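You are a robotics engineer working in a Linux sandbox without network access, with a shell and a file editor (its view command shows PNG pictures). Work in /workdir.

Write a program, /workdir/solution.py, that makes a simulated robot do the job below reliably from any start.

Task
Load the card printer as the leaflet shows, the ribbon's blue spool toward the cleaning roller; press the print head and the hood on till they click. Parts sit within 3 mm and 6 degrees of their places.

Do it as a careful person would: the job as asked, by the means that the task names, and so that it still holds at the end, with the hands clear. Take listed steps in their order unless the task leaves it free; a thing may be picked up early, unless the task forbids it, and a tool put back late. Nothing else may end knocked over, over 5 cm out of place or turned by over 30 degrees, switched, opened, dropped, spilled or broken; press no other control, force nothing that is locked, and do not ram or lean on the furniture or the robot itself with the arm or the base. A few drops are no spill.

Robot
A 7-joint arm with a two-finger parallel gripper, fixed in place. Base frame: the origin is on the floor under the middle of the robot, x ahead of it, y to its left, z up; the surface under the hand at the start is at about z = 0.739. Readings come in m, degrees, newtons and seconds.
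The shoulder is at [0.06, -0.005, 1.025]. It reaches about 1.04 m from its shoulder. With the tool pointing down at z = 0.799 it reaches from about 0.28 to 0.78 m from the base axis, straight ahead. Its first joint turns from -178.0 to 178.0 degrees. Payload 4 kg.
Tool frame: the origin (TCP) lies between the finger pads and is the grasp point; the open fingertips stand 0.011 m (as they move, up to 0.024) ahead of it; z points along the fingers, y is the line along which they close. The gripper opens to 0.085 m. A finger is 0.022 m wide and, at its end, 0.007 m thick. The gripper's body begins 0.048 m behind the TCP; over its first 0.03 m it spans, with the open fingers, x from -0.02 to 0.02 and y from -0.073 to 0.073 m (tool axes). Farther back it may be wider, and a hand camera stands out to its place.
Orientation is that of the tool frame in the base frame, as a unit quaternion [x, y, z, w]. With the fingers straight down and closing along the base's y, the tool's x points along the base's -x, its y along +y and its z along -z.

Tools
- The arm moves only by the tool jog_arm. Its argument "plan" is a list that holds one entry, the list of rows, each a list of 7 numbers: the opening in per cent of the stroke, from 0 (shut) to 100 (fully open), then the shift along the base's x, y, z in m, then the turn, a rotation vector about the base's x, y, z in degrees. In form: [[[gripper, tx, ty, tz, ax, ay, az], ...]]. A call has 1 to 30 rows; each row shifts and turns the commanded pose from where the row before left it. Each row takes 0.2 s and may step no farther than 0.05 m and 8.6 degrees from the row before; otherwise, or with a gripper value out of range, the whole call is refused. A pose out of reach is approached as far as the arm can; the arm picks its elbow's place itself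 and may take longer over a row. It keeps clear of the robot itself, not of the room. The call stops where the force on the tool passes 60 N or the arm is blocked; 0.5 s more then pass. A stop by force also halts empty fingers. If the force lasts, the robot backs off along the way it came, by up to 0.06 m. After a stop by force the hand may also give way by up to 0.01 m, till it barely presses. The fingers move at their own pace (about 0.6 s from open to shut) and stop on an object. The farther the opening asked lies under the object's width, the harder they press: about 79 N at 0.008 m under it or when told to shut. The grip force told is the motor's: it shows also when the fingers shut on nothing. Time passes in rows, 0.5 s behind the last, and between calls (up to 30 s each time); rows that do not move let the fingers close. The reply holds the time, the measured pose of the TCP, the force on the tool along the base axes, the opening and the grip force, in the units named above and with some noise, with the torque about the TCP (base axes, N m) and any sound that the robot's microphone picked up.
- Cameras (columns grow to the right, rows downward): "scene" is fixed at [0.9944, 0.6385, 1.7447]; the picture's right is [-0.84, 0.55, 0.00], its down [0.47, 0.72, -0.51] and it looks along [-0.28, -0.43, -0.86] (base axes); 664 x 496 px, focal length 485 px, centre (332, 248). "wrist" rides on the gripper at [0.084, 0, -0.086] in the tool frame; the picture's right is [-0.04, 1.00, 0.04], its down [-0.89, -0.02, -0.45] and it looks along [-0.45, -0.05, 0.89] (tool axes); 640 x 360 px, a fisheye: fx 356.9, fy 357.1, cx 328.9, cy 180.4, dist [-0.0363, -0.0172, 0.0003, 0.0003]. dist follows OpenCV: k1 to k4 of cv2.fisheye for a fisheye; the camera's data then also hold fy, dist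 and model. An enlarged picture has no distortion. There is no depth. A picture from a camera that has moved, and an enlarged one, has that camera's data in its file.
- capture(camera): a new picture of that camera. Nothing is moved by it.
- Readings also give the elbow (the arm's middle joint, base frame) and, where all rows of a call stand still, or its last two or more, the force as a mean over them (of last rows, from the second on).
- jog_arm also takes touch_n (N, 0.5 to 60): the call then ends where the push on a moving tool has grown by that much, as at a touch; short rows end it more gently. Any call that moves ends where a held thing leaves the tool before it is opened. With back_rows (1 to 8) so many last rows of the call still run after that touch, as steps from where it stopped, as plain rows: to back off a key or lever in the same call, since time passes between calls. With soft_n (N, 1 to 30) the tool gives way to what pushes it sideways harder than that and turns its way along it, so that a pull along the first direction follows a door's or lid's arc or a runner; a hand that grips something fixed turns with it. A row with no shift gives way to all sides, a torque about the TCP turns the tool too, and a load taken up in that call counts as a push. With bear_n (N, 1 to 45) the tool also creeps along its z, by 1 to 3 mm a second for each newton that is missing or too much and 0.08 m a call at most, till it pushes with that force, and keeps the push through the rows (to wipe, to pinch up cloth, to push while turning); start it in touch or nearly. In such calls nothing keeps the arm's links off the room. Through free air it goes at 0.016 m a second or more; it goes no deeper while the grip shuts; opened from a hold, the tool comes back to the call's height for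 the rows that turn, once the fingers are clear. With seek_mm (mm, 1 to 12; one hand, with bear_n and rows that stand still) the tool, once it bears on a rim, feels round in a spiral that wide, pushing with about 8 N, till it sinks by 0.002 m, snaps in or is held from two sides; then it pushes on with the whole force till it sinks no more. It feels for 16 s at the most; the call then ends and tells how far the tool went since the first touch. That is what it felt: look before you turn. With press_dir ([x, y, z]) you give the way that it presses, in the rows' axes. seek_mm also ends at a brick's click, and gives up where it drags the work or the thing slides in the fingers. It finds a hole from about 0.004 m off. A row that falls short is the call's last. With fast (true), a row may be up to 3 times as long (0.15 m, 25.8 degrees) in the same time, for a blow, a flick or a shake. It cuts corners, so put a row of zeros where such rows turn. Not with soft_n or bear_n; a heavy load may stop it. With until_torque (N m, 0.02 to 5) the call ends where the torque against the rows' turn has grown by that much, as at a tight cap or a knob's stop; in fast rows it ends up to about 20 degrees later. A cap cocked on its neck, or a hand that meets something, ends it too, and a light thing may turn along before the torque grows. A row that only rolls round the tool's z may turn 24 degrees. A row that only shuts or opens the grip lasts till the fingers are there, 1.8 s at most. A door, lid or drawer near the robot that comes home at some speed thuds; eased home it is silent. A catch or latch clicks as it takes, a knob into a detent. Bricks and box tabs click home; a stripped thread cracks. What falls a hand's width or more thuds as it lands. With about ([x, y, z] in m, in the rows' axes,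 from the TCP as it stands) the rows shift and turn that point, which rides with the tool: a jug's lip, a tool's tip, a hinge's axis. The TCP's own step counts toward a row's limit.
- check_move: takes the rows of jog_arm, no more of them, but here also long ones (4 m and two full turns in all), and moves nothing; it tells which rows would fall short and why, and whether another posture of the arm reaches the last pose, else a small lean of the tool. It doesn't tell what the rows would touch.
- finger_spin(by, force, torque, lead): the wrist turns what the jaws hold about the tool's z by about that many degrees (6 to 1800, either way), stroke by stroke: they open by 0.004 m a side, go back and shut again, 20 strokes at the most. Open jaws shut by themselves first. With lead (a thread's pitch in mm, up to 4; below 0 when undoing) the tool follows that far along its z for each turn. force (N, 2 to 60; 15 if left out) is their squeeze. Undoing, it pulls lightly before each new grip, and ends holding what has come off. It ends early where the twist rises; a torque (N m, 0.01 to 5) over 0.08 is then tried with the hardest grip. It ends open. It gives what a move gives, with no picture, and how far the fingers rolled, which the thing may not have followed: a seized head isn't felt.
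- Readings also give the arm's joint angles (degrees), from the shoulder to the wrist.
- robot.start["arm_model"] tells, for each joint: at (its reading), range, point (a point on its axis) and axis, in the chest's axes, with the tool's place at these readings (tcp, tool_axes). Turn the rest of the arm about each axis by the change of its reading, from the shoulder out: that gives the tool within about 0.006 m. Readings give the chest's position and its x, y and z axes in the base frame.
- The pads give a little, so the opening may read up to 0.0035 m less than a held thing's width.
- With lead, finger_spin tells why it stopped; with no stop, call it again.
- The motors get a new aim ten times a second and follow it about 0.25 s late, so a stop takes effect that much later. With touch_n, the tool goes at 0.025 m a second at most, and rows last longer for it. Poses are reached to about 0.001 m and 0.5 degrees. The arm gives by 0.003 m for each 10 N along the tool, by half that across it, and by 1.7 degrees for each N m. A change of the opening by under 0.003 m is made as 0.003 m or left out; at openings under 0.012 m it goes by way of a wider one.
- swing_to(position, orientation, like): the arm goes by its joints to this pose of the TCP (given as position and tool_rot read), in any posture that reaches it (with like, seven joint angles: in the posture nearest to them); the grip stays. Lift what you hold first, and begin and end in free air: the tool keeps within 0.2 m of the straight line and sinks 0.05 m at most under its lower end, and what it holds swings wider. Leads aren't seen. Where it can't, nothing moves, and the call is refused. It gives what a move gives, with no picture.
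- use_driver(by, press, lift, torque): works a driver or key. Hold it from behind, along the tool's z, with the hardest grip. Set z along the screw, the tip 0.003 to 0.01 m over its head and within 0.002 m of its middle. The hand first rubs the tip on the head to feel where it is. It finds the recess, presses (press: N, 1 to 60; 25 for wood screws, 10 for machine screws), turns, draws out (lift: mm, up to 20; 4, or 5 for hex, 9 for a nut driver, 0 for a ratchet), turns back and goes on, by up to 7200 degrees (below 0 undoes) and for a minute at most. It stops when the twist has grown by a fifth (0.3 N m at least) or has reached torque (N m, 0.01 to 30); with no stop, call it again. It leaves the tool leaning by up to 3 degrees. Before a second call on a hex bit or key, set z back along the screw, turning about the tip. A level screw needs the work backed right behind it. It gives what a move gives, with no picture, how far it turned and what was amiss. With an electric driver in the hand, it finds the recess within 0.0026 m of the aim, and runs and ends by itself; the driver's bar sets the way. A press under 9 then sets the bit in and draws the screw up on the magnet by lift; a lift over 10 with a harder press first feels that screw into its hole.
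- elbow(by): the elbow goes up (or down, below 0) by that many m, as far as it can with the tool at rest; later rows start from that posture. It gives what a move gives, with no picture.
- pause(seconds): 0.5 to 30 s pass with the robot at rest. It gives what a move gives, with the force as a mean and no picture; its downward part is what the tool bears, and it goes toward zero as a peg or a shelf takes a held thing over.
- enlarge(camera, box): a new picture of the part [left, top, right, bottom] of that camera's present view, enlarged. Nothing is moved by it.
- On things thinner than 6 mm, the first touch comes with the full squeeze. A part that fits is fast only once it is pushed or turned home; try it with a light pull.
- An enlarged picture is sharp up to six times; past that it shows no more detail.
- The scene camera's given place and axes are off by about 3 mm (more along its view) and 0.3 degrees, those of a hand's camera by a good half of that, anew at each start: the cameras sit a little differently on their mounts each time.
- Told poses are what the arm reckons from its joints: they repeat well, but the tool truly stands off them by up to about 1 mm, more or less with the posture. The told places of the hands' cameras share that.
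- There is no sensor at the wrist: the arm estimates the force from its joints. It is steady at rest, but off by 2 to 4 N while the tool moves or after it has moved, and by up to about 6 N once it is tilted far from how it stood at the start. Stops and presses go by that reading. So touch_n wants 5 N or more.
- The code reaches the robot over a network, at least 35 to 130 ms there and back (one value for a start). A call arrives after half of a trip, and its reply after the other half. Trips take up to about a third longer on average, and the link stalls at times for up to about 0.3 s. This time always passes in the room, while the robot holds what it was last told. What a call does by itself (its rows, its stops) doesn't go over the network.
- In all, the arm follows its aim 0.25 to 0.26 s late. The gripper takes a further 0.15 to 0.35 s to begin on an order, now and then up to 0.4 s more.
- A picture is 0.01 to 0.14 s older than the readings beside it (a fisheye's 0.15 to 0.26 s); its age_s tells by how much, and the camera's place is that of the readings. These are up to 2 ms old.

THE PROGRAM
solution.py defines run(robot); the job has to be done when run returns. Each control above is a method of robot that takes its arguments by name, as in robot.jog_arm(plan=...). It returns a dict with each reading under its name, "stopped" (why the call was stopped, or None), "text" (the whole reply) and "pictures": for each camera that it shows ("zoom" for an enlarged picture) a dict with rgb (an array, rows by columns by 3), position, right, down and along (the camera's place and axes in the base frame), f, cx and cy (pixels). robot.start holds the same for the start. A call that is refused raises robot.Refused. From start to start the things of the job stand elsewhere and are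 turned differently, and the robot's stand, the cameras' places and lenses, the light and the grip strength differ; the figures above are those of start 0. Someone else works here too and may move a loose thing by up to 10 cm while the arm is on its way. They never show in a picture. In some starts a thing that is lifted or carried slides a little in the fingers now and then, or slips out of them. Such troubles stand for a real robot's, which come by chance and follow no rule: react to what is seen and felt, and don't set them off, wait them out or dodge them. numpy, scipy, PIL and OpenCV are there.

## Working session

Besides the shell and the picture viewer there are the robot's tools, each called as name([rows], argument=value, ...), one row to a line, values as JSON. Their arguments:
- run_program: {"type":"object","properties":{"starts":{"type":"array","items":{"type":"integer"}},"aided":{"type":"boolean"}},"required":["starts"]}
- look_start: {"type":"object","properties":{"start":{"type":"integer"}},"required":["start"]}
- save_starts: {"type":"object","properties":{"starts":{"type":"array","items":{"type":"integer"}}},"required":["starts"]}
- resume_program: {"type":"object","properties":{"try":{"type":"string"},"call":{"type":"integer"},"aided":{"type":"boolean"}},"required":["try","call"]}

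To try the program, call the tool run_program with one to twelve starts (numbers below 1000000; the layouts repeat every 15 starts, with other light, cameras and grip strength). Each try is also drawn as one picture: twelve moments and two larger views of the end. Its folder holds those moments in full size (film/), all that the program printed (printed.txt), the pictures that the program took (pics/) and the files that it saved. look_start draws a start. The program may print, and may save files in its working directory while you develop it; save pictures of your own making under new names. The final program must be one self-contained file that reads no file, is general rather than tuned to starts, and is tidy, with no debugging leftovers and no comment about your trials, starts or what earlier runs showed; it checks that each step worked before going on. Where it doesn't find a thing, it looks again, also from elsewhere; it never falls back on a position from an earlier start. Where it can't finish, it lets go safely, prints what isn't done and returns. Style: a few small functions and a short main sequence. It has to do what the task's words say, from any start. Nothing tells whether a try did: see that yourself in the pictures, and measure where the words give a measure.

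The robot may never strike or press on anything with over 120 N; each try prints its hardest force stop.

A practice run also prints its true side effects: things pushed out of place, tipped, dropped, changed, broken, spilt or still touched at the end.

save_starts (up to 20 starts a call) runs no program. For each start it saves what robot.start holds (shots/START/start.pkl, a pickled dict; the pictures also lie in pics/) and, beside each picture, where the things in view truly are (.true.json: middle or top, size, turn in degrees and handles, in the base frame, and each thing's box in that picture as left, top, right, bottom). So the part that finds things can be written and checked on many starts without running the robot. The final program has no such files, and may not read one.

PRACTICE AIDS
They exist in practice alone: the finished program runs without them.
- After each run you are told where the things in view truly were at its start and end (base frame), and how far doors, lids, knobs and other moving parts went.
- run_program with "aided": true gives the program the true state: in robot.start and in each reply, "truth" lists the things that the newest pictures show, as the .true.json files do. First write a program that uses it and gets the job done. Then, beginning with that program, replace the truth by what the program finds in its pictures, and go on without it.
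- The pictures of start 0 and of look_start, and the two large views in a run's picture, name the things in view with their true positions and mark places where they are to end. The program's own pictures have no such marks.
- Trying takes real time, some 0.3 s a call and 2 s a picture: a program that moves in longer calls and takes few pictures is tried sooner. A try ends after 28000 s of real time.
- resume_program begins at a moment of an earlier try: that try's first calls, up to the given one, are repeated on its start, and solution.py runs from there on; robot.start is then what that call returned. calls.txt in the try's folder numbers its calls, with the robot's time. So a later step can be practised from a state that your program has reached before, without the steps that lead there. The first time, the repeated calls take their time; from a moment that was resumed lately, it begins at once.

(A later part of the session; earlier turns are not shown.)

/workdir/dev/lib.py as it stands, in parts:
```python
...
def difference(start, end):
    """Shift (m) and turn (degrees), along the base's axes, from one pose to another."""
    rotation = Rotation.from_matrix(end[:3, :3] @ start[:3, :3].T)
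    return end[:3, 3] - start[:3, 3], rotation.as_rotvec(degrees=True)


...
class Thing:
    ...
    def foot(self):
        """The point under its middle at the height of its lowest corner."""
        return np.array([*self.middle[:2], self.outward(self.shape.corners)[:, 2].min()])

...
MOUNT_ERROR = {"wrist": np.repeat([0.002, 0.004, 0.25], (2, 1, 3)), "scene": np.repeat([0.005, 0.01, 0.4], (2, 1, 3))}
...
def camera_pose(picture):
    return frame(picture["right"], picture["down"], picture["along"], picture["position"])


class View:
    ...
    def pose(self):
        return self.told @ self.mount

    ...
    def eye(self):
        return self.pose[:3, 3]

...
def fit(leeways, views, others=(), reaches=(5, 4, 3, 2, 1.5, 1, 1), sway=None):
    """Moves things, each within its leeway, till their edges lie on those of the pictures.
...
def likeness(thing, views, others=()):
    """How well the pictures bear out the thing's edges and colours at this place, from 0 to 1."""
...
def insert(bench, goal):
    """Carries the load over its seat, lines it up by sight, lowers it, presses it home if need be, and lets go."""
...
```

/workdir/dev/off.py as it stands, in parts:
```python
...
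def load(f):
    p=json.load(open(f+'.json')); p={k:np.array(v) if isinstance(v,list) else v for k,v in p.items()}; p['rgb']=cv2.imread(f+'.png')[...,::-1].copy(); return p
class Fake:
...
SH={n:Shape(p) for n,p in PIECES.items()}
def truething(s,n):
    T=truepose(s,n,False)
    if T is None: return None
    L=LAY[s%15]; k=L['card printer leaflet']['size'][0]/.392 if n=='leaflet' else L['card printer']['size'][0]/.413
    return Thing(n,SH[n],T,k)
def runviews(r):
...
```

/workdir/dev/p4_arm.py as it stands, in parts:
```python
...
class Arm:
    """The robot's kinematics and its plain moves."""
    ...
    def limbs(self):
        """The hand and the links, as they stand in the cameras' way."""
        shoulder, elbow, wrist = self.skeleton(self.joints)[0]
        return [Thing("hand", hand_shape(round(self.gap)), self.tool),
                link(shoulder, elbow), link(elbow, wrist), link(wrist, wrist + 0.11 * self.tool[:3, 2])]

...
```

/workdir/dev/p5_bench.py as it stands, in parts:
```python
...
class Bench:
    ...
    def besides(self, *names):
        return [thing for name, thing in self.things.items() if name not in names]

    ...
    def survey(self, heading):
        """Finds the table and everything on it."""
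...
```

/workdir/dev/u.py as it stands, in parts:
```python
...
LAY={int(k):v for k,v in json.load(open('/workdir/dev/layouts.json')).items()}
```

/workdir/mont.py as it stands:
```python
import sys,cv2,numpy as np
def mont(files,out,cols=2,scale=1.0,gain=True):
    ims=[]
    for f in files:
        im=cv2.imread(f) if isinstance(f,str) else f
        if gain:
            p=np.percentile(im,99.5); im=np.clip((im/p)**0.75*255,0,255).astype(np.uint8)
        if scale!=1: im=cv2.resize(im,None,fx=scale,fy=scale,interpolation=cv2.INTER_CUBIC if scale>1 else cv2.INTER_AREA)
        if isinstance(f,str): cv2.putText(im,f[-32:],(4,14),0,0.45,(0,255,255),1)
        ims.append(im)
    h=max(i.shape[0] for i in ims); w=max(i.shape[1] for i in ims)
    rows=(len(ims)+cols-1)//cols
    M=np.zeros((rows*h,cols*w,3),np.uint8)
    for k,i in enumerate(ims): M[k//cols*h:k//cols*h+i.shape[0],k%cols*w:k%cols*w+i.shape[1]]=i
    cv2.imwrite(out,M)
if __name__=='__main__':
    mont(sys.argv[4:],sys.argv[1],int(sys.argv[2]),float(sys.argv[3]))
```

```bash
cd /workdir/dev && cat p5_bench.py p6_plan.py
```

```text
# ---------------------------------------------------------------- the bench: what stands where, and ways round it

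# Likeness that ends a search, that will do if a search yields no better, and that will do where a thing is expected.
SURE, FOUND, CONFIRMED = 0.45, 0.3, 0.17


@lru_cache(maxsize=None)
def hand_points(gap):
    """Points over the hand, and the clearance that each of them needs."""
    shape = hand_shape(gap)
    sharp = shape.edges[(shape.edges[:, 2] * shape.edges[:, 3]).sum(1) < 0.8, 0]
    points = np.r_[shape.corners, sharp[::2], shape.skin[:250]]
    return points, np.clip((fingertip(gap) * MM - points[:, 2] - 0.03) / 8, 1.2 * MM, 8 * MM)


class Bench:
    def __init__(self, robot):
        self.robot, self.arm = robot, Arm(robot)
        self.shapes = {name: Shape(pieces) for name, pieces in PIECES.items()}
        self.mounts = {"wrist": np.eye(4), "scene": np.eye(4)}
        self.table_colours, self.things, self.overview, self.done = {}, {}, [], []
        self.load = self.taken_from = None
        self.table, self.scale = 0.739, 0.98
        self.table_axes, self.table_spans = np.eye(3)[:2], np.array([(0.1, 1.2), (-1.1, 1.1)])
        self.camera = inv(self.arm.tool) @ camera_pose(robot.start["pictures"]["wrist"])

    def besides(self, *names):
        return [thing for name, thing in self.things.items() if name not in names]

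    def inside(self, points):
        """How far points lie within the table's sides, and within its ends."""
        along = points @ self.table_axes.T
        return np.minimum(along - self.table_spans[:, 0], self.table_spans[:, 1] - along)

    def spots(self, spacing):
        spots = grid(np.array([0.65, 0, self.table]), 0.55, 1.1, spacing)
        return spots[self.inside(spots).min(1) > 0]

    def seats(self, name):
        x, z = np.multiply(PARTS[name].seat, MM * self.scale)
        return [self.things["printer"].pose @ shift(x, 0, z) @ turn(z=way_round) for way_round in PARTS[name].turns]

    def seated(self, part):
        return any(part.near(seat, 3 * MM, 6) for seat in self.seats(part.name))

    def sunk(self, part):
        """How deep a part is in its pocket."""
        above_seat = part.foot - self.seats(part.name)[0][:3, 3]
        return max(0, PARTS[part.name].depth * MM - above_seat[2]) * (norm(above_seat[:2]) < 0.02)

    def on_table(self, thing):
        return thing.foot[2] < self.table + 8 * MM

    def note(self, thing):
        """Notes a thing's place; what is in the printer goes along with it."""
        if thing.name == "printer":
            move = thing.pose @ inv(self.things["printer"].pose)
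            self.things.update({name: self.things[name].at(move @ self.things[name].pose) for name in self.done})
        self.things[thing.name] = thing

    def look(self, camera="wrist", whole=False, at=None, radius=0.25):
        """Takes a picture: the camera's whole view, its middle, or what lies round a point."""
        start = self.robot.start["pictures"][camera]
        size = np.array(start["rgb"].shape[1::-1])
        if whole:
            middle, half = size / 2, size / 2
        elif at is None:
            middle, half = np.array([start["cx"], start["cy"]]), start["f"] * np.array([0.72, 0.4])
        else:
            middle = View(camera, start, self.mounts[camera], None, None).project(at)
            half = radius * start["f"] / norm(at - start["position"]) * size / size[1]
        half = np.minimum(half, size / 2)
        middle = np.clip(middle, half, size - half)
        reply = self.robot.enlarge(camera=camera, box=[int(edge) for edge in (*(middle - half), *(middle + half))])
        view = View(camera, reply["pictures"]["zoom"], self.mounts[camera], self.arm.limbs(), self.table_colours.get(camera))
        if view.table_colour is None:
            pixels = view.project(grid(np.array([0.65, 0.05, self.table]), 0.25, 0.45, 0.01))
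            colours = view.image[view.cells(pixels[view.frames(pixels)])]
            greenness = colours[:, 1] / (colours.sum(1) + 30)
            view.table_colour = self.table_colours[camera] = np.median(colours[greenness > np.percentile(greenness, 40)], 0)
        return view

    def slack(self, joints, tool, opening, obstacles, load=None):
        """The least room to spare round the arm, the hand and a load, whose pose is in the tool frame."""
        shoulder, elbow, wrist = self.arm.skeleton(joints)[0]
        points, needs = hand_points(round(min(opening, STROKE)))
        links = np.r_[spread(shoulder, elbow, 0.015), spread(elbow, wrist, 0.015), spread(wrist, wrist + 0.11 * tool[:3, 2], 0.015)]
        points, needs = np.r_[apply(tool, points), links], np.r_[needs, np.full(len(links), LINK_RADIUS)]
        if load:
            carried = apply(tool, load.outward(np.r_[load.shape.skin[:150], load.shape.edges[::8, 0]]))
            points, needs = np.r_[points, carried], np.r_[needs, np.zeros(len(carried))]
        distances = np.min([points[:, 2] - self.table, self.inside(points)[:, 1] - 0.03,
                            *(thing.distance(points) for thing in obstacles)], 0)
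        return (distances - needs).min()

    def slack_at(self, tool, opening, obstacles):
        if np.isinf(self.arm.strain(tool[None])[0]):
            return -np.inf
        return self.slack(self.arm.postures(tool[None])[0], tool, opening, obstacles)

    def route(self, start, end):
        """Postures from start to end that go no higher than it takes to clear everything, above all with a load."""
        @lru_cache(maxsize=None)
        def slack(*joints):
            tool = self.arm.skeleton(np.array(joints))[1]
            return self.slack(np.array(joints), tool, max(self.arm.gap, self.arm.opening), self.besides(), self.load)

        def clear(path, margin):
            return all(slack(*joints) > margin for a, b in zip(path, path[1:]) for joints in spread(a, b, 3))

        def cost(option):
            margin, (first, _), (last, _) = option
            return max(first, last) + (first + last) / 4 - margin * (6 if self.load else 30)

        for margin, (_, up), (_, down) in sorted(product((0.025, 0.012, 0), *map(self.arm.ways_up, (start, end))), key=cost):
            if all(clear(way, min(margin, slack(*way[0]) - 2 * MM)) for way in (up, down)) and clear([up[2], down[2]], margin):
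                path = [*up, *np.linspace(up[2], down[2], int(abs(end[0] - start[0]) // 50) + 2), *down[::-1]]
                return [b for a, b in zip(path, path[1:]) if norm(b - a) > 0.01]
        raise Setback("there is no clear way for the arm")

    def travel(self, tool):
        for joints in self.route(self.arm.joints, self.arm.postures(tool[None])[0]):
            if not self.arm.swing(joints):
                raise Setback(f"the arm was stopped on its way: {self.arm.reading['stopped']}")
        self.arm.settle()

    def withdraw(self):
        """Takes the hand high above the table."""
        self.travel(shift(0.6, self.arm.tool[1, 3] / 2, 1.17) @ turn(y=-17) @ turn(x=180))

    def look_down_on(self, point, distance, heading=0, slant=(0, 0), lowest=0.0):
        """Looks at a point with the hand's camera, as nearly as possible with that heading and slant (degrees)."""
        outward = np.degrees(np.arctan2(point[1], point[0]))
        options = np.array(list(product(range(-180, 180, 15), range(-45, 46, 15), range(-45, 46, 15), (0, 0.06, 0.12))))
        tools = np.array([shift(*point) @ turn(z=outward) @ turn(x + slant[0], y + slant[1]) @ shift(z=distance + extra)
                          @ turn(z=heading + yaw - 90) @ turn(x=180) @ inv(self.camera) for yaw, x, y, extra in options])
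        costs = self.arm.strain(tools) + norm(options * (0.3, 1, 1, 150), axis=1)
        for i in np.argsort(costs)[:np.isfinite(costs).sum()]:
            if tools[i, 2, 3] > lowest and self.slack_at(tools[i], STROKE, self.besides()) > 0.02:
                self.travel(tools[i])
                return self.look()
        raise Setback("there is no place to look from")

    def find_table(self):
        """Finds the table's edges from high above it; a wall may stand at either of its ends."""
        self.arm.rise(max(0.0, 1.13 - self.arm.tool[2, 3]), speed=0.15)
        self.withdraw()
        views = [self.look(whole=True), self.look("scene", whole=True)]
        self.table_axes, self.table_spans = table_edges(np.array([*self.arm.tool[:2, 3], self.table]), views)

    def scan(self, heading):
        """Pictures of the whole table from high above it."""
        ys = np.linspace(*np.clip(self.table_spans[1] + (0.3, -0.3), -0.55, 0.55), 3)
        self.overview = [self.look_down_on(np.array([0.58, y, self.table]), 0.52, heading, lowest=1.1)
                         for y in sorted(ys, reverse=bool(self.arm.tool[1, 3] > ys.mean()))]
        self.overview.append(self.look("scene", whole=True))
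        return self.overview

    def accept(self, finds, needed=FOUND):
        """Goes through pairs of likeness and thing till one is sure, and notes the best; False if it won't do."""
        best = (0, None)
        for find in finds:
            best = max(best, find, key=itemgetter(0))
            if best[0] > SURE:
                break
        if best[0] > needed:
            self.note(best[1])
        return best[0] > needed

    def refine(self, thing, views):
        return track(thing, SLIDING if self.on_table(thing) else FREE, views, self.besides(thing.name))

    def confirm(self, thing, views):
        """Looks for a thing close to where it is expected, and notes its place; False if it isn't seen."""
        return self.accept([self.refine(thing, views)], CONFIRMED)

    def search(self, thing, views, spots):
        """The best find for a thing that rests on one of the spots."""
        others = self.besides(thing.name)
        candidates = [guess for attitude in ATTITUDES.get(thing.name, [UPRIGHT])
                      for guess in guesses(thing, attitude, spots, views, others, 6)]
        return self.refine(best_fit(candidates, SLIDING, views, others)[1], views) if candidates else (0, None)

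    def search_table(self, name):
        return self.search(Thing(name, self.shapes[name], UPRIGHT, self.scale), self.overview, self.spots(0.006))

    def search_nearby(self, thing, views):
        """Finds for a thing where it was, and then on the table round about."""
        yield self.refine(thing, views)
        yield self.search(thing, views, grid(np.array([*thing.middle[:2], self.table]), 0.14, 0.14, max(0.005, thing.radius / 20)))

    def search_fallen(self, thing, views):
        """The best find for a thing round about in any attitude, also on top of others."""
        spots = grid(np.array([*thing.middle[:2], self.table]), 0.14, 0.14, 0.008)
        spots = np.concatenate([spots + height * UP for height in np.arange(0, 0.125, 0.0145)])
        others = self.besides(thing.name)
        candidates = [guess for attitude in TUMBLED for guess in guesses(thing, attitude, spots, views, [], 6)
                      if all(other.distance(guess.outward(guess.shape.skin[:100])).min() > -0.01 for other in others)]
        return track(best_fit(candidates, 2 * FREE, views, others)[1], FREE, views, others) if candidates else (0, None)

    def check_on(self, things, views):
        """Follows up those of the things that the first picture should show, but doesn't."""
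        for thing in things:
            shown = views[0].shows(thing.outward(thing.shape.skin[:100]), self.besides(thing.name))
            if shown.mean() > 0.5 and likeness(thing, views[:1], self.besides(thing.name)) < SURE:
                self.accept(self.search_nearby(thing, views), SURE)

    def search_unsized(self, name, views, scales):
        others = self.besides(name)
        candidates = [guess for scale in scales for guess in
                      guesses(Thing(name, self.shapes[name], np.eye(4), scale), np.eye(4), self.spots(0.012), views, others, 3)]
        score, found = best_fit(candidates, UNSIZED, views, others, (20, 15, 12, 9, 7, 5, 3, 2, 1))
        if score < FOUND:
            raise Setback(f"the {name} is not to be seen")
        self.things[name] = found
        return found

    def calibrate(self, views, leeway, cameras):
        """Measures the printer, and with it the parts' size, the table's height and the cameras' true places."""
        printer, others = self.things["printer"], self.besides("printer")
        for reaches in ((12, 12, 10, 10, 8, 8), (7, 6, 5, 4, 3, 3), (3, 2, 1.5, 1, 1, 1)):
            printer, = fit({printer: leeway}, views, others, reaches, {camera: MOUNT_ERROR[camera] for camera in cameras})
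        if sum(likeness(printer, [view], others) < SURE for view in views) > 1:
            raise Setback("the pictures do not agree on the printer's place")
        self.things["printer"], self.scale, self.table = printer, printer.scale, printer.pose[2, 3]
        self.mounts.update({view.camera: view.mount for view in views})
        for view in self.overview:
            view.mount = self.mounts[view.camera]

    def survey(self, heading):
        """Finds the table and everything on it."""
        self.find_table()
        printer = self.search_unsized("printer", self.scan(heading), [0.98])
        from_afar = self.look("scene", at=printer.middle, radius=0.22)
        spots = grid(printer.pose[:3, 3], 0.04, 0.04, 0.004)
        seen = best_fit([printer, *guesses(printer, printer.pose, spots, [from_afar], [], 3)], SLIDING, [from_afar], [])[1]
        from_afar.mount = inv(from_afar.told) @ printer.pose @ inv(seen.pose) @ from_afar.pose
        self.calibrate([from_afar], FIXED, ["scene"])
        leaflet = self.search_unsized("leaflet", self.overview, [1.03, 1.12])
        deck = printer.outward(np.array([-0.03, 0, 0.088]))
        views = [self.look_down_on(deck, 0.27, side, slant) for side, slant in
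                 ((-140, (0, 0)), (-70, (20, -15)), (0, (0, 15)), (0, (0, -25)), (70, (-20, -15)), (140, (0, 0)))]
        self.calibrate([*self.overview[:3], *views, from_afar], UNSIZED, ["wrist", "scene"])
        self.note(*fit({leaflet: UNSIZED}, self.overview, self.besides("leaflet")))
        for name in sorted(ATTITUDES, key=lambda name: -self.shapes[name].size.prod()):
            self.accept([self.search_table(name)])


# ---------------------------------------------------------------- choosing grips

STAND_OFF = shift(z=-0.06)
HOVER = 0.035
EASY, DETOUR = 120, 70  # the cost of a plan that needs no second thought, and that of setting a part down on the way
WIDE, NARROW = 22, 8    # how much wider than a handle the jaws open to take it and to leave it, in mm


@dataclass(frozen=True, eq=False)
class Grip:
    tool: np.ndarray    # the tool's pose in the part's frame
    width: float
    squeeze: float
    skew: float         # by how much the closing jaws may turn the part
    cost: float


def handle_grips(handle, closing, shape, scale):
    """Grips cost less the more of the pads bears on the handle, and the nearer to its middle."""
    middle = shift(*np.multiply(handle.middle, scale * MM))
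    rim = shape.corners[shape.corners[:, 2] > shape.size[2] - MM, :2] / MM - handle.middle
    rim = np.clip(rim, np.negative(handle.halves), handle.halves) * scale
    half, along = abs(rim @ turn(z=closing)[:2, :2]).max(0)
    skew = (closing + 45) % 90 - 45 if np.ptp(handle.halves) else 0
    for floor, tilt, share in product(handle.floors, range(-115, 116, 5), np.linspace(-1, 1, 11)):
        height = floor * scale + 11 * abs(np.sin(np.radians(tilt)))
        tip = middle @ turn(z=closing - 90) @ shift(share * along * MM, 0, height * MM) @ turn(y=tilt) @ turn(x=180)
        bearing = [shape.distance(apply(tip, PAD + (0, side * (half - 1) * MM, 0)) / scale) < 0 for side in (-1, 1)]
        bite = np.sum(bearing, 1).min()
        if bite >= 8:
            lever = norm(apply(inv(middle) @ tip, PAD[np.any(bearing, 0)].mean(0))[:2]) / MM
            cost = handle.cost + 1000 / bite + lever + abs(skew)
            for flip in (0, 180):
                yield Grip(tip @ turn(z=flip) @ shift(z=-fingertip(2 * half) * MM), 2 * half, handle.squeeze, skew, cost)


@lru_cache(maxsize=None)
def grips(name, shape, scale):
    return [grip for handle in PARTS[name].handles for closing in handle.closings
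            for grip in handle_grips(handle, closing, shape, scale)]


class Place:
    """A part in one pose, with the cost of going on from there and of using each grip there."""

    def __init__(self, bench, part, gape, onward=0.0, exact=False):
        self.bench, self.part, self.gape, self.checked = bench, part, gape, {}
        self.grips = grips(part.name, part.shape, part.scale)
        tools = part.pose @ np.array([grip.tool for grip in self.grips])
        self.stations = np.array([tools, tools @ STAND_OFF, shift(z=bench.sunk(part) + HOVER) @ tools])
        tilts = np.degrees(np.arccos(-tools[:, 2, 2].clip(-1, 1)))
        usable = (tilts < 82) & [not (exact and grip.skew) for grip in self.grips]
        strains = np.mean([bench.arm.strain(station) for station in self.stations], 0)
        self.efforts, self.onward = np.where(usable, strains + (tilts / 8) ** 2, np.inf), onward
        if exact:
            self.efforts += 100 * self.hidden_shares((tools @ bench.camera)[:, :3, 3])

    def hidden_shares(self, eyes):
        """How much of the part other things hide from each of these eyes while it hangs just over its pocket."""
        lift = (self.bench.sunk(self.part) + 4 * MM) * UP
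        points = self.part.outward(self.part.shape.skin[:12]) + lift
        return np.any([[other.hides(eyes + lift, point) for point in points]
                       for other in self.bench.besides(self.part.name)], 0).mean(0)

    def allows(self, i):
        """Whether the hand has room for that grip: at the part, drawn back from it, and with the part lifted."""
        if i not in self.checked:
            (at, drawn_back, lifted), others = self.stations[:, i], self.bench.besides(self.part.name)
            self.checked[i] = all(self.bench.slack_at(tool, self.grips[i].width + gape, obstacles) > 0 for tool, gape, obstacles in (
                (at, 4, [*others, self.part]), (at, self.gape, [*others, self.part]), (drawn_back, self.gape, others), (lifted, 0, others)))
        return self.checked[i]


def best_move(start, ends):
    """The cheapest way to take a part from one place to one of the others: its cost, grip and end."""
    costs = np.array([end.onward + end.efforts for end in ends]) + start.efforts + [grip.cost for grip in start.grips]
    for end, i in np.c_[np.unravel_index(costs.argsort(None)[:np.isfinite(costs).sum()], costs.shape)]:
        if ends[end].allows(i) and start.allows(i):
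            return costs[end, i], start.grips[i], ends[end].part.pose
    return np.inf, None, None


def free_spots(bench, part):
    """Spots on the bare table where a part could be set down, the handiest first."""
    spots = bench.spots(0.02)
    disc = (part.radius + 0.015) * np.array([turn(z=angle)[:3, 0] * share for angle in range(0, 360, 20) for share in (0.5, 1)])
    room = np.min([bench.inside(spots).min(1), *(other.distance(spots + 0.02 * UP, 0.2) for other in bench.besides(part.name))], 0)
    vacant = (bare(spots[:, None] + disc, bench.overview) > 0.3) | (norm(spots[:, None] + disc - part.middle, axis=-1) < part.radius)
    costs = abs(norm((spots - bench.arm.shoulder)[:, :2], axis=1) - 0.55) + norm(spots - part.middle, axis=1) / 4 - room
    costs[(room < part.radius + 0.015) | (vacant.mean(1) < 0.9)] = np.inf
    while np.isfinite(costs.min()):
        spot = spots[costs.argmin()]
        costs[norm(spots - spot, axis=1) < 0.08] = np.inf
        yield spot


def plan(bench, part):
    """A grip and a goal for a part: its seat or, where no good grip gets it there, a place to take it up anew."""
    start = Place(bench, part, WIDE)
    ends = [Place(bench, part.resting(seat @ turn(x=lean), seat[:3, 3]), NARROW, 20 * abs(lean), exact=True)
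            for seat in bench.seats(part.name) for lean in PARTS[part.name].leans]
    cost, grip, goal = best_move(start, ends)
    for count, spot in enumerate(islice(free_spots(bench, part), 8)):
        if cost < EASY + count * DETOUR:
            break
        for attitude in [UPRIGHT] + [part.pose] * bool(part.pose[2, 2] < 0.9):
            stops = [Place(bench, part.resting(turn(z=yaw) @ attitude, spot), WIDE) for yaw in range(0, 360, 30)]
            for stop in stops:
                stop.onward = DETOUR + best_move(stop, ends)[0]
            ends += stops
        cost, grip, goal = best_move(start, ends)
    if not grip:
        raise Setback("it can't be reached")
    return grip, goal
```

```bash
cd /workdir/dev && cat p7_job.py p8_run.py p9_debug.py; cat cal2.py cal3.py off.py ed.py
```

```text
# ---------------------------------------------------------------- the steps

HEADINGS = (0, 0, 0, 60, -60, 120, -120, 0, 60, -60)    # one for each attempt: the side from which the camera looks
HARDEST_PRESS = 52


def look_for(bench, name, heading):
    """Finds for a part: near where it was last seen, then also from two more sides, then anywhere on the table."""
    if part := bench.things.get(name):
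        views = [bench.look_down_on(part.middle, 0.3, heading), bench.look("scene", at=part.middle)]
        bench.check_on(bench.besides(name, *bench.done), views)
        yield from bench.search_nearby(part, views)
        views += [bench.look_down_on(part.middle, 0.36, heading, (slant, 0)) for slant in (-25, 25)]
        yield bench.search_fallen(part, views)
    bench.scan(heading)
    yield bench.search_table(name)


def pick(bench, part, grip):
    """Takes a part up, looking twice on the way whether it still lies there."""
    arm = bench.arm
    arm.set_jaws(grip.width + WIDE)
    bench.travel(part.pose @ grip.tool @ STAND_OFF)
    for tolerance in (10, 5):
        if not (bench.confirm(part, [bench.look()]) and bench.things[part.name].near(part.pose, tolerance * MM, tolerance)):
            raise Setback("it no longer lies where it was seen")
        part = bench.things[part.name]
        if not arm.glide(part.pose @ grip.tool, touch_n=8):
            raise Setback("the fingers met something on the way to it")
    arm.set_jaws(grip.width - grip.squeeze)
    if not (arm.holding and (grip.skew or abs(arm.gap - grip.width) < 4)):
        raise Setback("the jaws did not close on its handle")
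    if grip.skew:
        turned = [part.at(part.pose @ turn(z=share * grip.skew)) for share in np.linspace(0, 1, 5)]
        part = best_fit(turned, SLIDING, [bench.look()], bench.besides(part.name))[1]
    bench.load, bench.taken_from = part.at(inv(arm.tool) @ part.pose), part.pose
    del bench.things[part.name]
    arm.rise(bench.sunk(part) + HOVER, speed=0.02, touch_n=10)
    if "force" in (arm.reading["stopped"] or "") or not arm.holding:
        raise Setback("it did not come up with the hand")


def sight_load(bench):
    """Measures how the load sits in the fingers; what the printer shows of the arm's own error is counted in."""
    arm, printer = bench.arm, bench.things["printer"]
    if not arm.holding:
        raise Setback("it slipped out of the fingers")
    part = bench.load.at(arm.tool @ bench.load.pose)
    views = [bench.look(), bench.look("scene", at=part.middle, radius=0.13)]
    score, part = track(part, FREE, views, bench.besides())
    if score < CONFIRMED:
        raise Setback("it does not sit in the fingers as it should")
    if printer.distance(part.middle[None], 0.15)[0] < 0.12:
        printer, = fit({printer: SLIDING}, views, [part, *bench.besides("printer")], (3, 2, 1.5))
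        part, printer = fit({part: FREE, printer: SLIDING}, views, bench.besides("printer"), (1.5, 1.5, 1, 1, 1), ARM_ERROR)
        bench.note(printer)
    bench.load = part.at(inv(arm.tool) @ part.pose)


def let_go(bench, gape):
    """Takes the pressure off, opens the jaws by that much and draws the hand back."""
    arm = bench.arm
    arm.ease()
    if bench.load:
        bench.note(bench.load.at(arm.tool @ bench.load.pose))
        bench.load = None
    arm.set_jaws(arm.gap + gape)
    arm.glide(arm.tool @ STAND_OFF)


def set_down(bench, goal):
    """Stands the load on the table, turned as it hangs once it is over its goal."""
    arm, part = bench.arm, bench.load.at(goal)
    bench.travel(shift(z=bench.sunk(part) + HOVER) @ goal @ inv(bench.load.pose))
    sight_load(bench)
    yaw = difference(goal, arm.tool @ bench.load.pose)[1][2]
    target = part.resting(turn(z=yaw) @ goal, part.foot).pose @ inv(bench.load.pose)
    arm.glide(shift(z=bench.sunk(part) + HOVER / 2) @ target)
    arm.glide(shift(z=-4 * MM) @ target, speed=0.015, touch_n=8)
    let_go(bench, WIDE)


def press(arm, free_force, hardest, lowest):
    """Pushes straight down, ever harder, till something clicks or the tool is that low; False if neither comes."""
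    for _ in range(30):
        if arm.clicked or arm.tool[2, 3] < lowest:
            return True
        force = arm.force - free_force
        step = np.r_[force[:2] / 6, -np.clip((hardest - force[2]) / 3, 1.5, 3)] * MM
        if force[2] > hardest or not arm.glide(shift(*step) @ arm.tool):
            break
    return arm.clicked


def lower(arm, goal, clicks):
    """Lowers the tool to a pose, pressing hard only if the load has to click in there; False if it doesn't get home."""
    free_force, arm.clicked, height = arm.force, False, goal[2, 3]
    arm.glide(shift(z=-4 * MM) @ goal, speed=0.015, touch_n=14)
    home = press(arm, free_force, 10, height + (12 if clicks else 2.5) * MM)
    if home and clicks:
        home = press(arm, free_force, HARDEST_PRESS, height - 6 * MM) and arm.clicked
    arm.ease()
    return home


def insert(bench, goal):
    """Carries the load over its seat, lines it up by sight, lowers it, presses it home if need be, and lets go."""
    arm, name, printer = bench.arm, bench.load.name, bench.things["printer"]
    depth, in_printer = bench.sunk(bench.load.at(goal)), inv(printer.pose) @ goal

    def target(height):
        return shift(z=height) @ bench.things["printer"].pose @ in_printer @ inv(bench.load.pose)

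    bench.check_on([printer], [bench.look("scene", at=printer.middle)])
    bench.travel(target(depth + HOVER))
    sight_load(bench)
    arm.glide(target(depth + HOVER - 5 * MM))
    for _ in range(3):
        if not arm.glide(target(depth + 5 * MM), touch_n=12):
            raise Setback("it met something above its seat")
        sight_load(bench)
        arm.line_up(target(depth + 4 * MM))
        if lower(arm, target(0), PARTS[name].clicks):
            return let_go(bench, NARROW)
    raise Setback("it does not go home in its seat")


def check_seat(bench, name):
    """Looks whether a part that has just been let go sits in its place."""
    part = bench.things[name]
    views = [bench.look(), bench.look("scene", at=part.middle, radius=0.13)]
    if not (bench.confirm(part, views) and bench.seated(bench.things[name])):
        raise Setback("it does not sit in its place")


def recover(bench):
    """Leaves the hand empty and clear after a setback; a load goes back to where it came from."""
    arm = bench.arm
    arm.settle()
    if bench.load and arm.holding:
        with suppress(Setback, bench.robot.Refused):
            return set_down(bench, bench.taken_from)
        if arm.holding:
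            arm.rise(bench.table - arm.tool[2, 3], touch_n=8)
    let_go(bench, NARROW)


def install(bench, name):
    for heading in HEADINGS:
        try:
            if not bench.accept(look_for(bench, name, heading)):
                raise Setback("it is not to be seen")
            part = bench.things[name]
            if bench.seated(part) and not PARTS[name].clicks:
                return True
            grip, goal = plan(bench, part)
            pick(bench, part, grip)
            if bench.on_table(part.at(goal)):
                set_down(bench, goal)
                continue
            insert(bench, goal)
            if not PARTS[name].clicks:
                check_seat(bench, name)
            return True
        except (Setback, bench.robot.Refused) as setback:
            print(f"{name}: {setback}")
            recover(bench)
    return False


def survey(bench):
    for heading in (0, 60, -60):
        try:
            bench.survey(heading)
            return True
        except (Setback, bench.robot.Refused) as setback:
            print(f"survey: {setback}")
    return False


def run(robot):
    bench = Bench(robot)
    if survey(bench):
        for name in PARTS:
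            if not install(bench, name):
                break
            bench.done.append(name)
    with suppress(Setback, robot.Refused):
        bench.withdraw()
    missing = [name for name in PARTS if name not in bench.done]
    print("Not done: " + ", ".join(missing) if missing else "The printer is loaded.")
import time, pickle, json, traceback
np.set_printoptions(precision=2, suppress=True, linewidth=170)
class Spy:
    def __init__(s, robot): s._r, s.start, s.Refused, s.calls = robot, robot.start, robot.Refused, []
    def __getattr__(s, name):
        def call(**k):
            import sys
            f, st = sys._getframe(1), []
            while f and len(st) < 5: st.append(f.f_code.co_name); f = f.f_back
            try: r = getattr(s._r, name)(**k)
            except s.Refused as e: s.calls.append((name, k, dict(text='REFUSED ' + str(e)), st)); raise
            s.calls.append((name, k, {a: b for a, b in r.items() if a != 'pictures'}, st)); return r
        return call
_D = dict(views=[], fits=[], notes=[])
_look, _track, _init, _plan, _sight = Bench.look, track, Bench.__init__, plan, sight_load
def _i(b, robot): _D['b'] = b; _init(b, robot)
def _l(b, *a, **k):
    v = _look(b, *a, **k); v.index = len(_D['views']); _D['views'].append((v.camera, v.limbs[0].pose, b.arm.gap, len(b.robot.calls), b.arm.skeleton(b.arm.joints)[0])); return v
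def track(thing, leeway, views, others):
    r = _track(thing, leeway, views, others)
    _D['fits'].append((len(_D['b'].robot.calls), thing.name, thing.pose, r[1].pose, r[0], [v.index for v in views], {t.name: (t.pose, t.scale) for t in others})); return r
def plan(b, part):
    g, goal = _plan(b, part); tl = lambda T: np.degrees(np.arccos(min(1, -(T @ g.tool)[2, 2])))
    _D['notes'].append((len(b.robot.calls), f"PLAN {part.name} w{g.width:.0f} c{g.cost:.0f} tilt {tl(part.pose):.0f}>{tl(goal):.0f} goal {goal[:3, 3].round(3)}")); return g, goal
def sight_load(b):
    old, P = b.load.pose, b.things['printer'].pose; r = _sight(b); d = difference(old, b.load.pose); e = difference(P, b.things['printer'].pose)
    _D['notes'].append((len(b.robot.calls), f"SIGHT in hand {d[0] * 1e3} {d[1]} printer {e[0][:2] * 1e3} {e[1][2]:.2f}")); return r
Bench.look, Bench.__init__ = _l, _i
_run = run
HEADINGS = HEADINGS[:7]
def run(robot):
    spy = Spy(robot)
    try: _run(spy)
    except Exception: traceback.print_exc()
    b = _D.pop('b')
    pickle.dump(dict(_D, calls=spy.calls, things={n: (t.pose, t.scale) for n, t in b.things.items()}, mounts=b.mounts, spans=b.table_spans, axes=b.table_axes), open('log.pkl', 'wb'))
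"""replays the survey's vision on a run's pictures"""
from off import *
np.set_printoptions(precision=2,suppress=True)
for r in [r for a in sys.argv[1:] for r in sorted(glob.glob('/workdir/runs/'+a))]:
    s,d,V=runviews(r); k=LAY[s%15]['card printer']['size'][0]/.413; t0=time.time()
    z=np.mean([truething(s,n).foot[2] for n in ('hood','card stack','card catcher','ribbon cassette') if truething(s,n)])
    b=Bench(Fake(pickle.load(open(f'../shots/{s}/start.pkl','rb')))); b.shapes=SH; it=iter(V)
    def look(*a,**k):
        v=next(it); v.mount=b.mounts[v.camera]; return v
    b.look=b.look_down_on=look; b.withdraw=lambda:0; b.arm.rise=lambda *a,**k:0; b.search_table=lambda n:(0,None)
    b.arm.reading=dict(b.arm.reading,position=V[0].limbs[0].pose[:3,3])
    b.survey(0); P=b.things['printer']
    print(s,f'z err {(P.pose[2,3]-z)*1e3:.1f} scale {100*(P.scale/k-1):.2f}%',*[f"{likeness(P,[v],b.besides('printer')):.2f}" for v in V[2:5]+V[6:13]],f'{time.time()-t0:.0f}s',flush=True)
from off import *
np.set_printoptions(precision=1,suppress=True)
class Stop(Exception): pass
for r in [r for a in sys.argv[1:] for r in sorted(glob.glob('/workdir/runs/'+a))]:
    s,d,V=runviews(r); k=LAY[s%15]['card printer']['size'][0]/.413
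    z=np.mean([truething(s,n).foot[2] for n in ('hood','card stack','card catcher','ribbon cassette') if truething(s,n)])
    b=Bench(Fake(pickle.load(open(f'../shots/{s}/start.pkl','rb')))); b.shapes=SH; it=iter(V)
    def look(*a,**k):
        v=next(it); v.mount=b.mounts[v.camera]; return v
    b.look=b.look_down_on=look; b.withdraw=lambda:0; b.arm.rise=lambda *a,**k:0; b.search_table=lambda n:(0,None)
    b.arm.reading=dict(b.arm.reading,position=V[0].limbs[0].pose[:3,3]); cal=b.calibrate
    def calibrate(views,leeway,cams):
        if len(cams)==1:
            try: cal(views,leeway,cams)
            except Setback: print('scene failed')
            return
        m=[v.mount for v in views]; print(s,'start',round((b.things['printer'].pose[2,3]-z)*1e3,1),[round(float(likeness(b.things['printer'],[v])),2) for v in views])
        for reach in (12,8,5,3):
            P=b.things['printer']; o=[]
            for v,x in zip(views,m): v.mount=x
            for i in range(7):
                P,=fit({P:leeway},views,b.besides('printer'),(reach,)*3,MOUNT_ERROR); o.append((P.pose[2,3]-z)*1e3)
            print(reach,np.array(o),round(likeness(P,views),2))
    b.calibrate=calibrate; b.survey(0)
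"""offline: views of a run"""
from u import *
import glob,time
exec(open('/workdir/dev/lib.py').read())
import col
truepose=col.truepose; HT=col.HT; NAME=col.NAME
def load(f):
    p=json.load(open(f+'.json')); p={k:np.array(v) if isinstance(v,list) else v for k,v in p.items()}; p['rgb']=cv2.imread(f+'.png')[...,::-1].copy(); return p
class Fake:
    class Refused(Exception): pass
    def __init__(s,st): s.start=st
SH={n:Shape(p) for n,p in PIECES.items()}
def truething(s,n):
    T=truepose(s,n,False)
    if T is None: return None
    L=LAY[s%15]; k=L['card printer leaflet']['size'][0]/.392 if n=='leaflet' else L['card printer']['size'][0]/.413
    return Thing(n,SH[n],T,k)
def runviews(r):
    r=glob.glob(f'/workdir/runs/{r}*')[0] if not r.startswith('/') else r
    d=pickle.load(open(r+'/log.pkl','rb')); s=int(r.split('start')[1].strip('/').split('_')[0])
    fs=sorted(glob.glob(r+'/pics/*zoom.png')); V=[]; tc={}
    for f,(c,hp,gap,*rest) in zip(fs,d['views']):
        v=View(c,load(f[:-4]),np.eye(4),[Thing('hand',hand_shape(round(gap)),hp)]+([link(*rest[1][:2]),link(*rest[1][1:]),link(rest[1][2],rest[1][2]+.11*hp[:3,2])] if len(rest)>1 and np.ndim(rest[1])==2 else []),tc.get(c))
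        if c not in tc:
            px=v.project(grid(np.array([0.65,0.05,.739]),0.25,0.45,0.01)); co=v.image[v.cells(px[v.frames(px)])]; g=co[:,1]/(co.sum(1)+30)
            v.table_colour=tc[c]=np.median(co[g>np.percentile(g,40)],0)
        v.file=f; V.append(v)
    return s,d,V
def draw(v,things,others=(),col=(0,0,255),crop=None,zoom=1):
    im=cv2.imread(v.file); im=np.clip((im/np.percentile(im,99.5))**.7*255,0,255).astype(np.uint8)
    o=np.zeros(2)
    if crop:
        c=v.project(things[0].middle); o=np.clip(c-crop,0,v.size-2*crop).astype(int); im=im[o[1]:o[1]+2*crop,o[0]:o[0]+2*crop]
    im=cv2.resize(im,None,fx=zoom,fy=zoom,interpolation=cv2.INTER_CUBIC)
    for t in things:
        e=v.outline(t,[x for x in [*things,*others] if x is not t])
        for q in (v.project(t.outward(e[:,0]))-o+.5)*zoom-.5: cv2.circle(im,tuple(np.round(q).astype(int).tolist()),0 if zoom<2 else 1,col,-1)
    return im
def sub(f,*pairs):
    s=open('/workdir/dev/'+f).read()
    for a,b in zip(pairs[::2],pairs[1::2]):
        if isinstance(a,tuple):
            i=s.index(a[0]); j=s.index(a[1],i+1) if a[1] else len(s); s=s[:i]+b+s[j:]
        else:
            assert s.count(a)==1,(s.count(a),a); s=s.replace(a,b)
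    open('/workdir/dev/'+f,'w').write(s)
```

```bash
cd /workdir/dev && cat > cal4.py <<'EOF'
from off import *
import off
np.set_printoptions(precision=1,suppress=True,linewidth=200)
for r in [r for a in sys.argv[1:] for r in sorted(glob.glob('/workdir/runs/'+a))]:
    s,d,V=runviews(r); k=LAY[s%15]['card printer']['size'][0]/.413
    z=np.mean([truething(s,n).foot[2] for n in ('hood','card stack','card catcher','ribbon cassette') if truething(s,n)])
    b=Bench(Fake(pickle.load(open(f'../shots/{s}/start.pkl','rb')))); b.shapes=SH; it=iter(V)
    def look(*a,**k):
        v=next(it); v.mount=b.mounts[v.camera]; return v
    b.look=b.look_down_on=look; b.withdraw=lambda:0; b.arm.rise=lambda *a,**k:0; b.search_table=lambda n:(0,None)
    b.arm.reading=dict(b.arm.reading,position=V[0].limbs[0].pose[:3,3]); cal=b.calibrate
    def calibrate(views,leeway,cams):
        if len(cams)==1:
            try: cal(views,leeway,cams)
            except Setback: print('scene failed')
            return
        m=[v.mount for v in views]; print(s,'start',round((b.things['printer'].pose[2,3]-z)*1e3,1),[round(float(likeness(b.things['printer'],[v])),2) for v in views])
        P0=b.things['printer']
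        for sched in ((12,12,10,10,8,8),(7,6,5,4,3,3),(3,2,1.5,1,1,1)):
          for n in range(1,7):
            for v,x in zip(views,m): v.mount=x
            P,=fit({P0:leeway},views,b.besides('printer'),sched[:n],MOUNT_ERROR)
            print(sched[:n],round((P.pose[2,3]-z)*1e3,1),round(100*(P.scale/k-1),2),[ (difference(np.eye(4),v.mount)[0]*1e3,difference(np.eye(4),v.mount)[1]*10) for v in (views[0],views[-1])],np.array([likeness(P,[v]) for v in views])*10)
          P0=P; m=[v.mount for v in views]
    b.calibrate=calibrate; b.survey(0)
EOF
python3 cal4.py '018_start23*'
```

```text
23 start -3.4 [0.75, 0.85, 0.69, 0.21, 0.61, 0.53, 0.39, 0.43, 0.2, 0.81]
(12,) 0.1 0.02 [(array([-1.5, -0. , -1. ]), array([-1.2,  0.3,  0.2])), (array([ 3.9,  0.8, -6.3]), array([ 1.5,  1.7, -2. ]))] [0. 0. 0. 0. 0. 0. 0. 0. 0. 8.]
(12, 12) 0.5 -0.05 [(array([-1.7, -0.1, -1.1]), array([-1.5,  0.3,  0.1])), (array([ 3.7,  0.3, -5.9]), array([ 1.4,  1.7, -1.6]))] [0.  0.  0.  0.  0.  0.  0.  0.  0.  7.9]
(12, 12, 10) 0.4 -0.07 [(array([-1.7, -0.1, -1. ]), array([-1.4,  0.2,  0.1])), (array([ 3.8,  0.8, -5.3]), array([ 1.6,  1.6, -1.9]))] [0. 0. 0. 0. 0. 0. 0. 0. 0. 8.]
(12, 12, 10, 10) -3.8 0.17 [(array([0., 0., 0.]), array([0., 0., 0.])), (array([ 6.6,  3.4, -7.3]), array([ 0.8,  0.9, -3.7]))] [5.7 8.1 6.3 4.  5.8 6.5 2.9 4.  2.2 8. ]
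(12, 12, 10, 10, 8) -3.7 0.2 [(array([0., 0., 0.]), array([0., 0., 0.])), (array([ 6.6,  3.4, -7.2]), array([ 1. ,  1.1, -3.9]))] [6.8 8.4 6.1 3.1 5.7 5.6 2.8 4.3 2.  8. ]
(12, 12, 10, 10, 8, 8) -3.7 0.2 [(array([0., 0., 0.]), array([0., 0., 0.])), (array([ 6.6,  3.4, -7.2]), array([ 1. ,  1.1, -4. ]))] [7.  8.4 6.1 3.  5.6 5.4 2.9 4.3 2.  8.1]
(7,) -0.3 -0.0 [(array([-1.3,  0. , -1.1]), array([-1. ,  0.1,  0.2])), (array([ 4. ,  1.4, -5.8]), array([ 1.6,  1.7, -2.8]))] [0.  0.  0.  0.  0.  0.  0.  0.  0.  8.1]
(7, 6) 0.2 -0.07 [(array([-1.6,  0. , -1. ]), array([-1.1,  0.1,  0.1])), (array([ 3.6,  1.2, -4.9]), array([ 1.8,  1.7, -2.7]))] [0.  0.  0.  0.  0.  0.  0.  0.  0.  8.1]
(7, 6, 5) 0.2 -0.1 [(array([-1.7,  0. , -1. ]), array([-1.2,  0.1,  0.1])), (array([ 3.6,  1.2, -4.6]), array([ 1.8,  1.7, -2.8]))] [0.  0.  0.  0.  0.  0.  0.  0.  0.  8.1]
(7, 6, 5, 4) -3.5 0.26 [(array([0., 0., 0.]), array([0., 0., 0.])), (array([ 6.6,  3.4, -7.2]), array([ 1.3,  1.4, -4.4]))] [7.6 8.4 5.8 2.1 4.3 3.9 4.  4.5 3.  8.1]
(7, 6, 5, 4, 3) -3.5 0.27 [(array([0., 0., 0.]), array([0., 0., 0.])), (array([ 6.6,  3.4, -7.2]), array([ 1.3,  1.5, -4.5]))] [7.7 8.4 5.7 2.1 4.1 3.3 4.1 4.8 3.5 8.1]
(7, 6, 5, 4, 3, 3) -3.5 0.27 [(array([0., 0., 0.]), array([0., 0., 0.])), (array([ 6.6,  3.4, -7.2]), array([ 1.3,  1.5, -4.6]))] [7.8 8.4 5.6 2.1 4.1 3.2 4.2 4.9 3.7 8.1]
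(3,) -2.3 0.17 [(array([-0.9,  0.4, -0.4]), array([0.4, 0.3, 0.4])), (array([ 5.2,  3. , -6.2]), array([ 1.7,  1.8, -3.9]))] [0.  0.  7.  2.2 6.3 0.  0.  6.9 4.9 8.1]
(3, 2) -1.2 0.05 [(array([-1.4,  0.3, -0.6]), array([-0.2,  0.2,  0.3])), (array([ 4.8,  2.7, -5. ]), array([ 2. ,  1.5, -3.9]))] [0.  0.  0.  0.  0.  0.  0.  0.  0.  8.1]
(3, 2, 1.5) -0.3 -0.04 [(array([-1.6,  0.1, -0.8]), array([-0.8,  0.1,  0.2])), (array([ 4.5,  2.5, -4.2]), array([ 2.3,  1.3, -3.9]))] [0.  0.  0.  0.  0.  0.  0.  0.  0.  8.1]
(3, 2, 1.5, 1) -3.0 0.4 [(array([ 0., -0.,  0.]), array([0., 0., 0.])), (array([ 6.6,  3.6, -7.2]), array([ 2. ,  1.5, -4.6]))] [7.7 7.7 4.8 2.3 2.3 4.4 7.5 7.6 5.6 8.1]
(3, 2, 1.5, 1, 1) -3.1 0.38 [(array([0., 0., 0.]), array([0., 0., 0.])), (array([ 6.6,  3.6, -7.2]), array([ 1.9,  1.7, -4.7]))] [7.9 7.7 4.2 2.4 2.2 3.3 6.6 7.3 5.6 8.1]
(3, 2, 1.5, 1, 1, 1) -3.1 0.37 [(array([0., 0., 0.]), array([0., 0., 0.])), (array([ 6.5,  3.5, -7.2]), array([ 1.9,  1.7, -4.8]))] [7.9 7.7 4.1 2.4 2.2 3.  6.4 7.2 5.5 8.1]
```

```bash
cd /workdir/dev && cat > /tmp/c.py <<'EOF'
import sys; sys.path.insert(0,'/workdir/dev')
from off import *
P=[]
for f in glob.glob('/workdir/shots/*/start.pkl'):
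    b=Bench.__new__(Bench); st=pickle.load(open(f,'rb')); a=Arm(Fake(st)); c=inv(a.tool)@camera_pose(st['pictures']['wrist']); P.append(np.r_[c[:3,3]*1e3,c[:3,2]])
P=np.array(P); print(P.min(0).round(2),P.max(0).round(2),P.mean(0).round(2))
EOF
python3 /tmp/c.py; cat feas.py; cat u.py | head -30; sed -n 1,40p col.py
```

```text
[ 73.7   -5.33 -87.5   -0.5   -0.06   0.86] [ 84.1    6.06 -80.5   -0.35   0.07   0.94] [ 78.7    1.07 -84.34  -0.43   0.     0.9 ]
from off import *
def fakebench(l):
    st=pickle.load(open(f'../shots/{l}/start.pkl','rb')); b=Bench(Fake(st)); b.shapes=SH
    for n in SH:
        t=truething(l,n)
        if t: b.things[n]=t
    p=b.things['printer']; b.scale=p.scale; b.table=p.pose[2,3]
    for n,t in b.things.items():
        if n in PARTS: b.things[n]=t.resting(t.pose,(*t.middle[:2],b.table))
    pic=st['pictures']['scene']; v=View('scene',pic,np.eye(4),b.arm.limbs(),None)
    px=v.project(grid(np.array([0.65,0.05,.739]),0.25,0.45,0.01)); co=v.image[v.cells(px[v.frames(px)])]; g=co[:,1]/(co.sum(1)+30); v.table_colour=np.median(co[g>np.percentile(g,40)],0)
    ax,sp=table_edges(np.array([.6,0,.739]),[v])
    ys=[t.middle@ax[1] for t in b.things.values()]
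    if abs(np.diff(sp[1])[0]-1.25)>.05: sp[1]=(sp[1,0],sp[1,0]+1.25) if pic['position'][1]>0 else (sp[1,1]-1.25,sp[1,1])
    sp[0]=(.22,1.02); b.table_axes,b.table_spans=ax,sp; b.dbg=f'{sp[1].round(2)} {min(ys):.2f} {max(ys):.2f}'
    return b
import off; off.bare=lambda p,v: np.ones(p.shape[:-1])
if __name__=='__main__':
  for l in map(int,sys.argv[1:]):
    b=fakebench(l); out=[]; t0=time.time()
    for n in PARTS:
        o=n[-6:]
        for k in range(2):
            p=b.things[n]
            try: g,goal=plan(b,p)
            except Setback as e: o+=' FAIL'; break
            tl=lambda T: f"{np.degrees(np.arccos(min(1,-(T@g.tool)[2,2]))):.0f}/{b.arm.postures((T@g.tool)[None])[0,3]:.0f}"
            o+=f" w{g.width:.0f} c{g.cost:.0f}{"SKEW"*bool(g.skew)} {tl(p.pose)}>{tl(goal)}"; b.things[n]=p.at(goal)
            if norm(goal[:3,3]-b.seats(n)[0][:3,3])<.01: break
        b.things[n]=p.at(b.seats(n)[0]); out.append(o)
    print(l,b.dbg,f'{time.time()-t0:.0f}s',' | '.join(out),flush=True)
import numpy as np,cv2,pickle,json,sys
sys.path.insert(0,'/workdir')
from scipy.spatial.transform import Rotation as Rot
from mont import mont
np.set_printoptions(precision=4,suppress=True,linewidth=170)
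def pose(R,p):
    T=np.eye(4);T[:3,:3]=R;T[:3,3]=p;return T
def rz(d): return Rot.from_euler('z',d,degrees=True).as_matrix()
def cam(p): return pose(np.c_[p['right'],p['down'],p['along']],p['position'])
def proj(p,X):
    c=(X-p['position'])@np.c_[p['right'],p['down'],p['along']]
    return c[...,:2]/c[...,2:]*p['f']+[p['cx'],p['cy']]
def ortho(p,T,xr,yr,res=.25,grid=10):
    xs=np.arange(xr[0],xr[1],res);ys=np.arange(yr[1],yr[0],-res)
    X=np.stack([*np.meshgrid(xs,ys),np.zeros((len(ys),len(xs)))],-1)/1000@T[:3,:3].T+T[:3,3]
    uv=(proj(p,X)-.5).astype(np.float32)
    im=cv2.remap(p['rgb'][...,::-1],uv[...,0],uv[...,1],cv2.INTER_CUBIC)
    im=np.clip((im/np.percentile(im,99.5))**.6*255,0,255).astype(np.uint8)
    for x in range(int(np.ceil(xr[0]/grid))*grid,xr[1],grid):
        for y in range(int(np.ceil(yr[0]/grid))*grid,yr[1],grid):
            cv2.circle(im,(int((x-xr[0])/res),int((yr[1]-y)/res)),1,(0,0,255),-1)
        cv2.putText(im,str(x),(int((x-xr[0])/res)-12,12),0,.35,(0,0,255),1)
    for y in range(int(np.ceil(yr[0]/grid))*grid,yr[1],grid): cv2.putText(im,str(y),(2,int((yr[1]-y)/res)+4),0,.35,(0,0,255),1)
    return im
LAY={int(k):v for k,v in json.load(open('/workdir/dev/layouts.json')).items()}
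from u import *
for f in ('p0_head','p1_geometry','p2_things'): exec(open(f+'.py').read())
import glob
NAME={'printer':'card printer','leaflet':'card printer leaflet','head rest':'print head rest','hood':'printer hood','card stack':'blank card stack'}
HT={'printer':95,'leaflet':248,'head rest':18,'cleaning roller':50,'ribbon cassette':66,'print head':55,'hood':58,'card stack':38,'card weight':28,'card catcher':36}
def truepose(s,n,scaled=True,t=None):
    L=LAY[s%15]; t=t or L.get(NAME.get(n,n))
    if t is None: return None
    k=t['size'][0]/.392 if n=='leaflet' else L['card printer']['size'][0]/.413
    return shift(*t['centre'])@turn(z=t['yaw'])@turn(y=-t['tilt'])@shift(z=-HT[n]*k/2e3)@np.diag([k,k,k,1] if scaled else [1,1,1,1])
if __name__=='__main__':
    S={n:Shape(p,1,.003 if n not in('printer','leaflet') else .007) for n,p in PIECES.items()}
    st,log=pickle.load(open('../runs/005_start6/log.pkl','rb'))
    print([tuple(np.percentile(l['pic']['rgb'].reshape(-1,3),95,axis=0).astype(int).tolist()) for l in log[::3]])
    rows=[];ims=[]
    for f in sorted(glob.glob('../shots/*/start.pkl')):
        s=int(f.split('/')[2]); p=pickle.load(open(f,'rb'))['pictures']['scene']; im=cv2.GaussianBlur(p['rgb'].astype(np.float32),(0,0),.8)
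        d={}
        P={n:truepose(s,n) for n in S}; vis=p['rgb'][...,::-1].copy()
        for n,sh in S.items():
            T=P[n]
            if T is None: continue
            e=apply(inv(T),p['position']); ok=~sh.hides(sh.skin,e)&((sh.normals@T[2,:3])>.7*(n!='leaflet'))
            if n!='printer': ok&=~S['printer'].hides(apply(inv(P['printer'])@T,sh.skin),apply(inv(P['printer']),p['position']))
            uv=proj(p,apply(T,sh.skin)).astype(int); ok&=(uv>0).all(1)&(uv<[663,495]).all(1)
            for k in set(sh.paints[ok]):
                m=ok&(sh.paints==k)
                if m.sum()>15: d[n,k]=np.median(im[uv[m,1],uv[m,0]],0)
            if n=='leaflet':
                for q in proj(p,apply(T,sh.edges[:,0])).astype(int): cv2.circle(vis,tuple(q),0,(0,0,255),-1)
                if s in(4,9,11): ims.append(vis[:300,300:])
        g=np.array(list(product(np.arange(.4,.9,.02),np.arange(-.4,.5,.02),[.74]))); uv=proj(p,g).astype(int); uv=uv[(uv>0).all(1)&(uv<[663,495]).all(1)]
        d['table',0]=np.median(im[uv[:,1],uv[:,0]],0); rows.append(d)
    for ref in (('table',0),('printer',1)):
        print(ref,np.min([d[ref] for d in rows],0),np.max([d[ref] for d in rows],0))
        for key in sorted({k for d in rows for k in d},key=lambda k:k[1]):
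            c=np.array([d[key]/d[ref] for d in rows if key in d]); t=c.sum(1)+.15
            F=np.c_[np.log(t/3.15),(c[:,0]-c[:,1])/t,(c[:,2]-c[:,1])/t]
            print('  ',key[0].ljust(16),key[1],len(c),F.mean(0).round(2),F.std(0).round(3))
    mont(ims,'/tmp/a.png',3,1.5)
```

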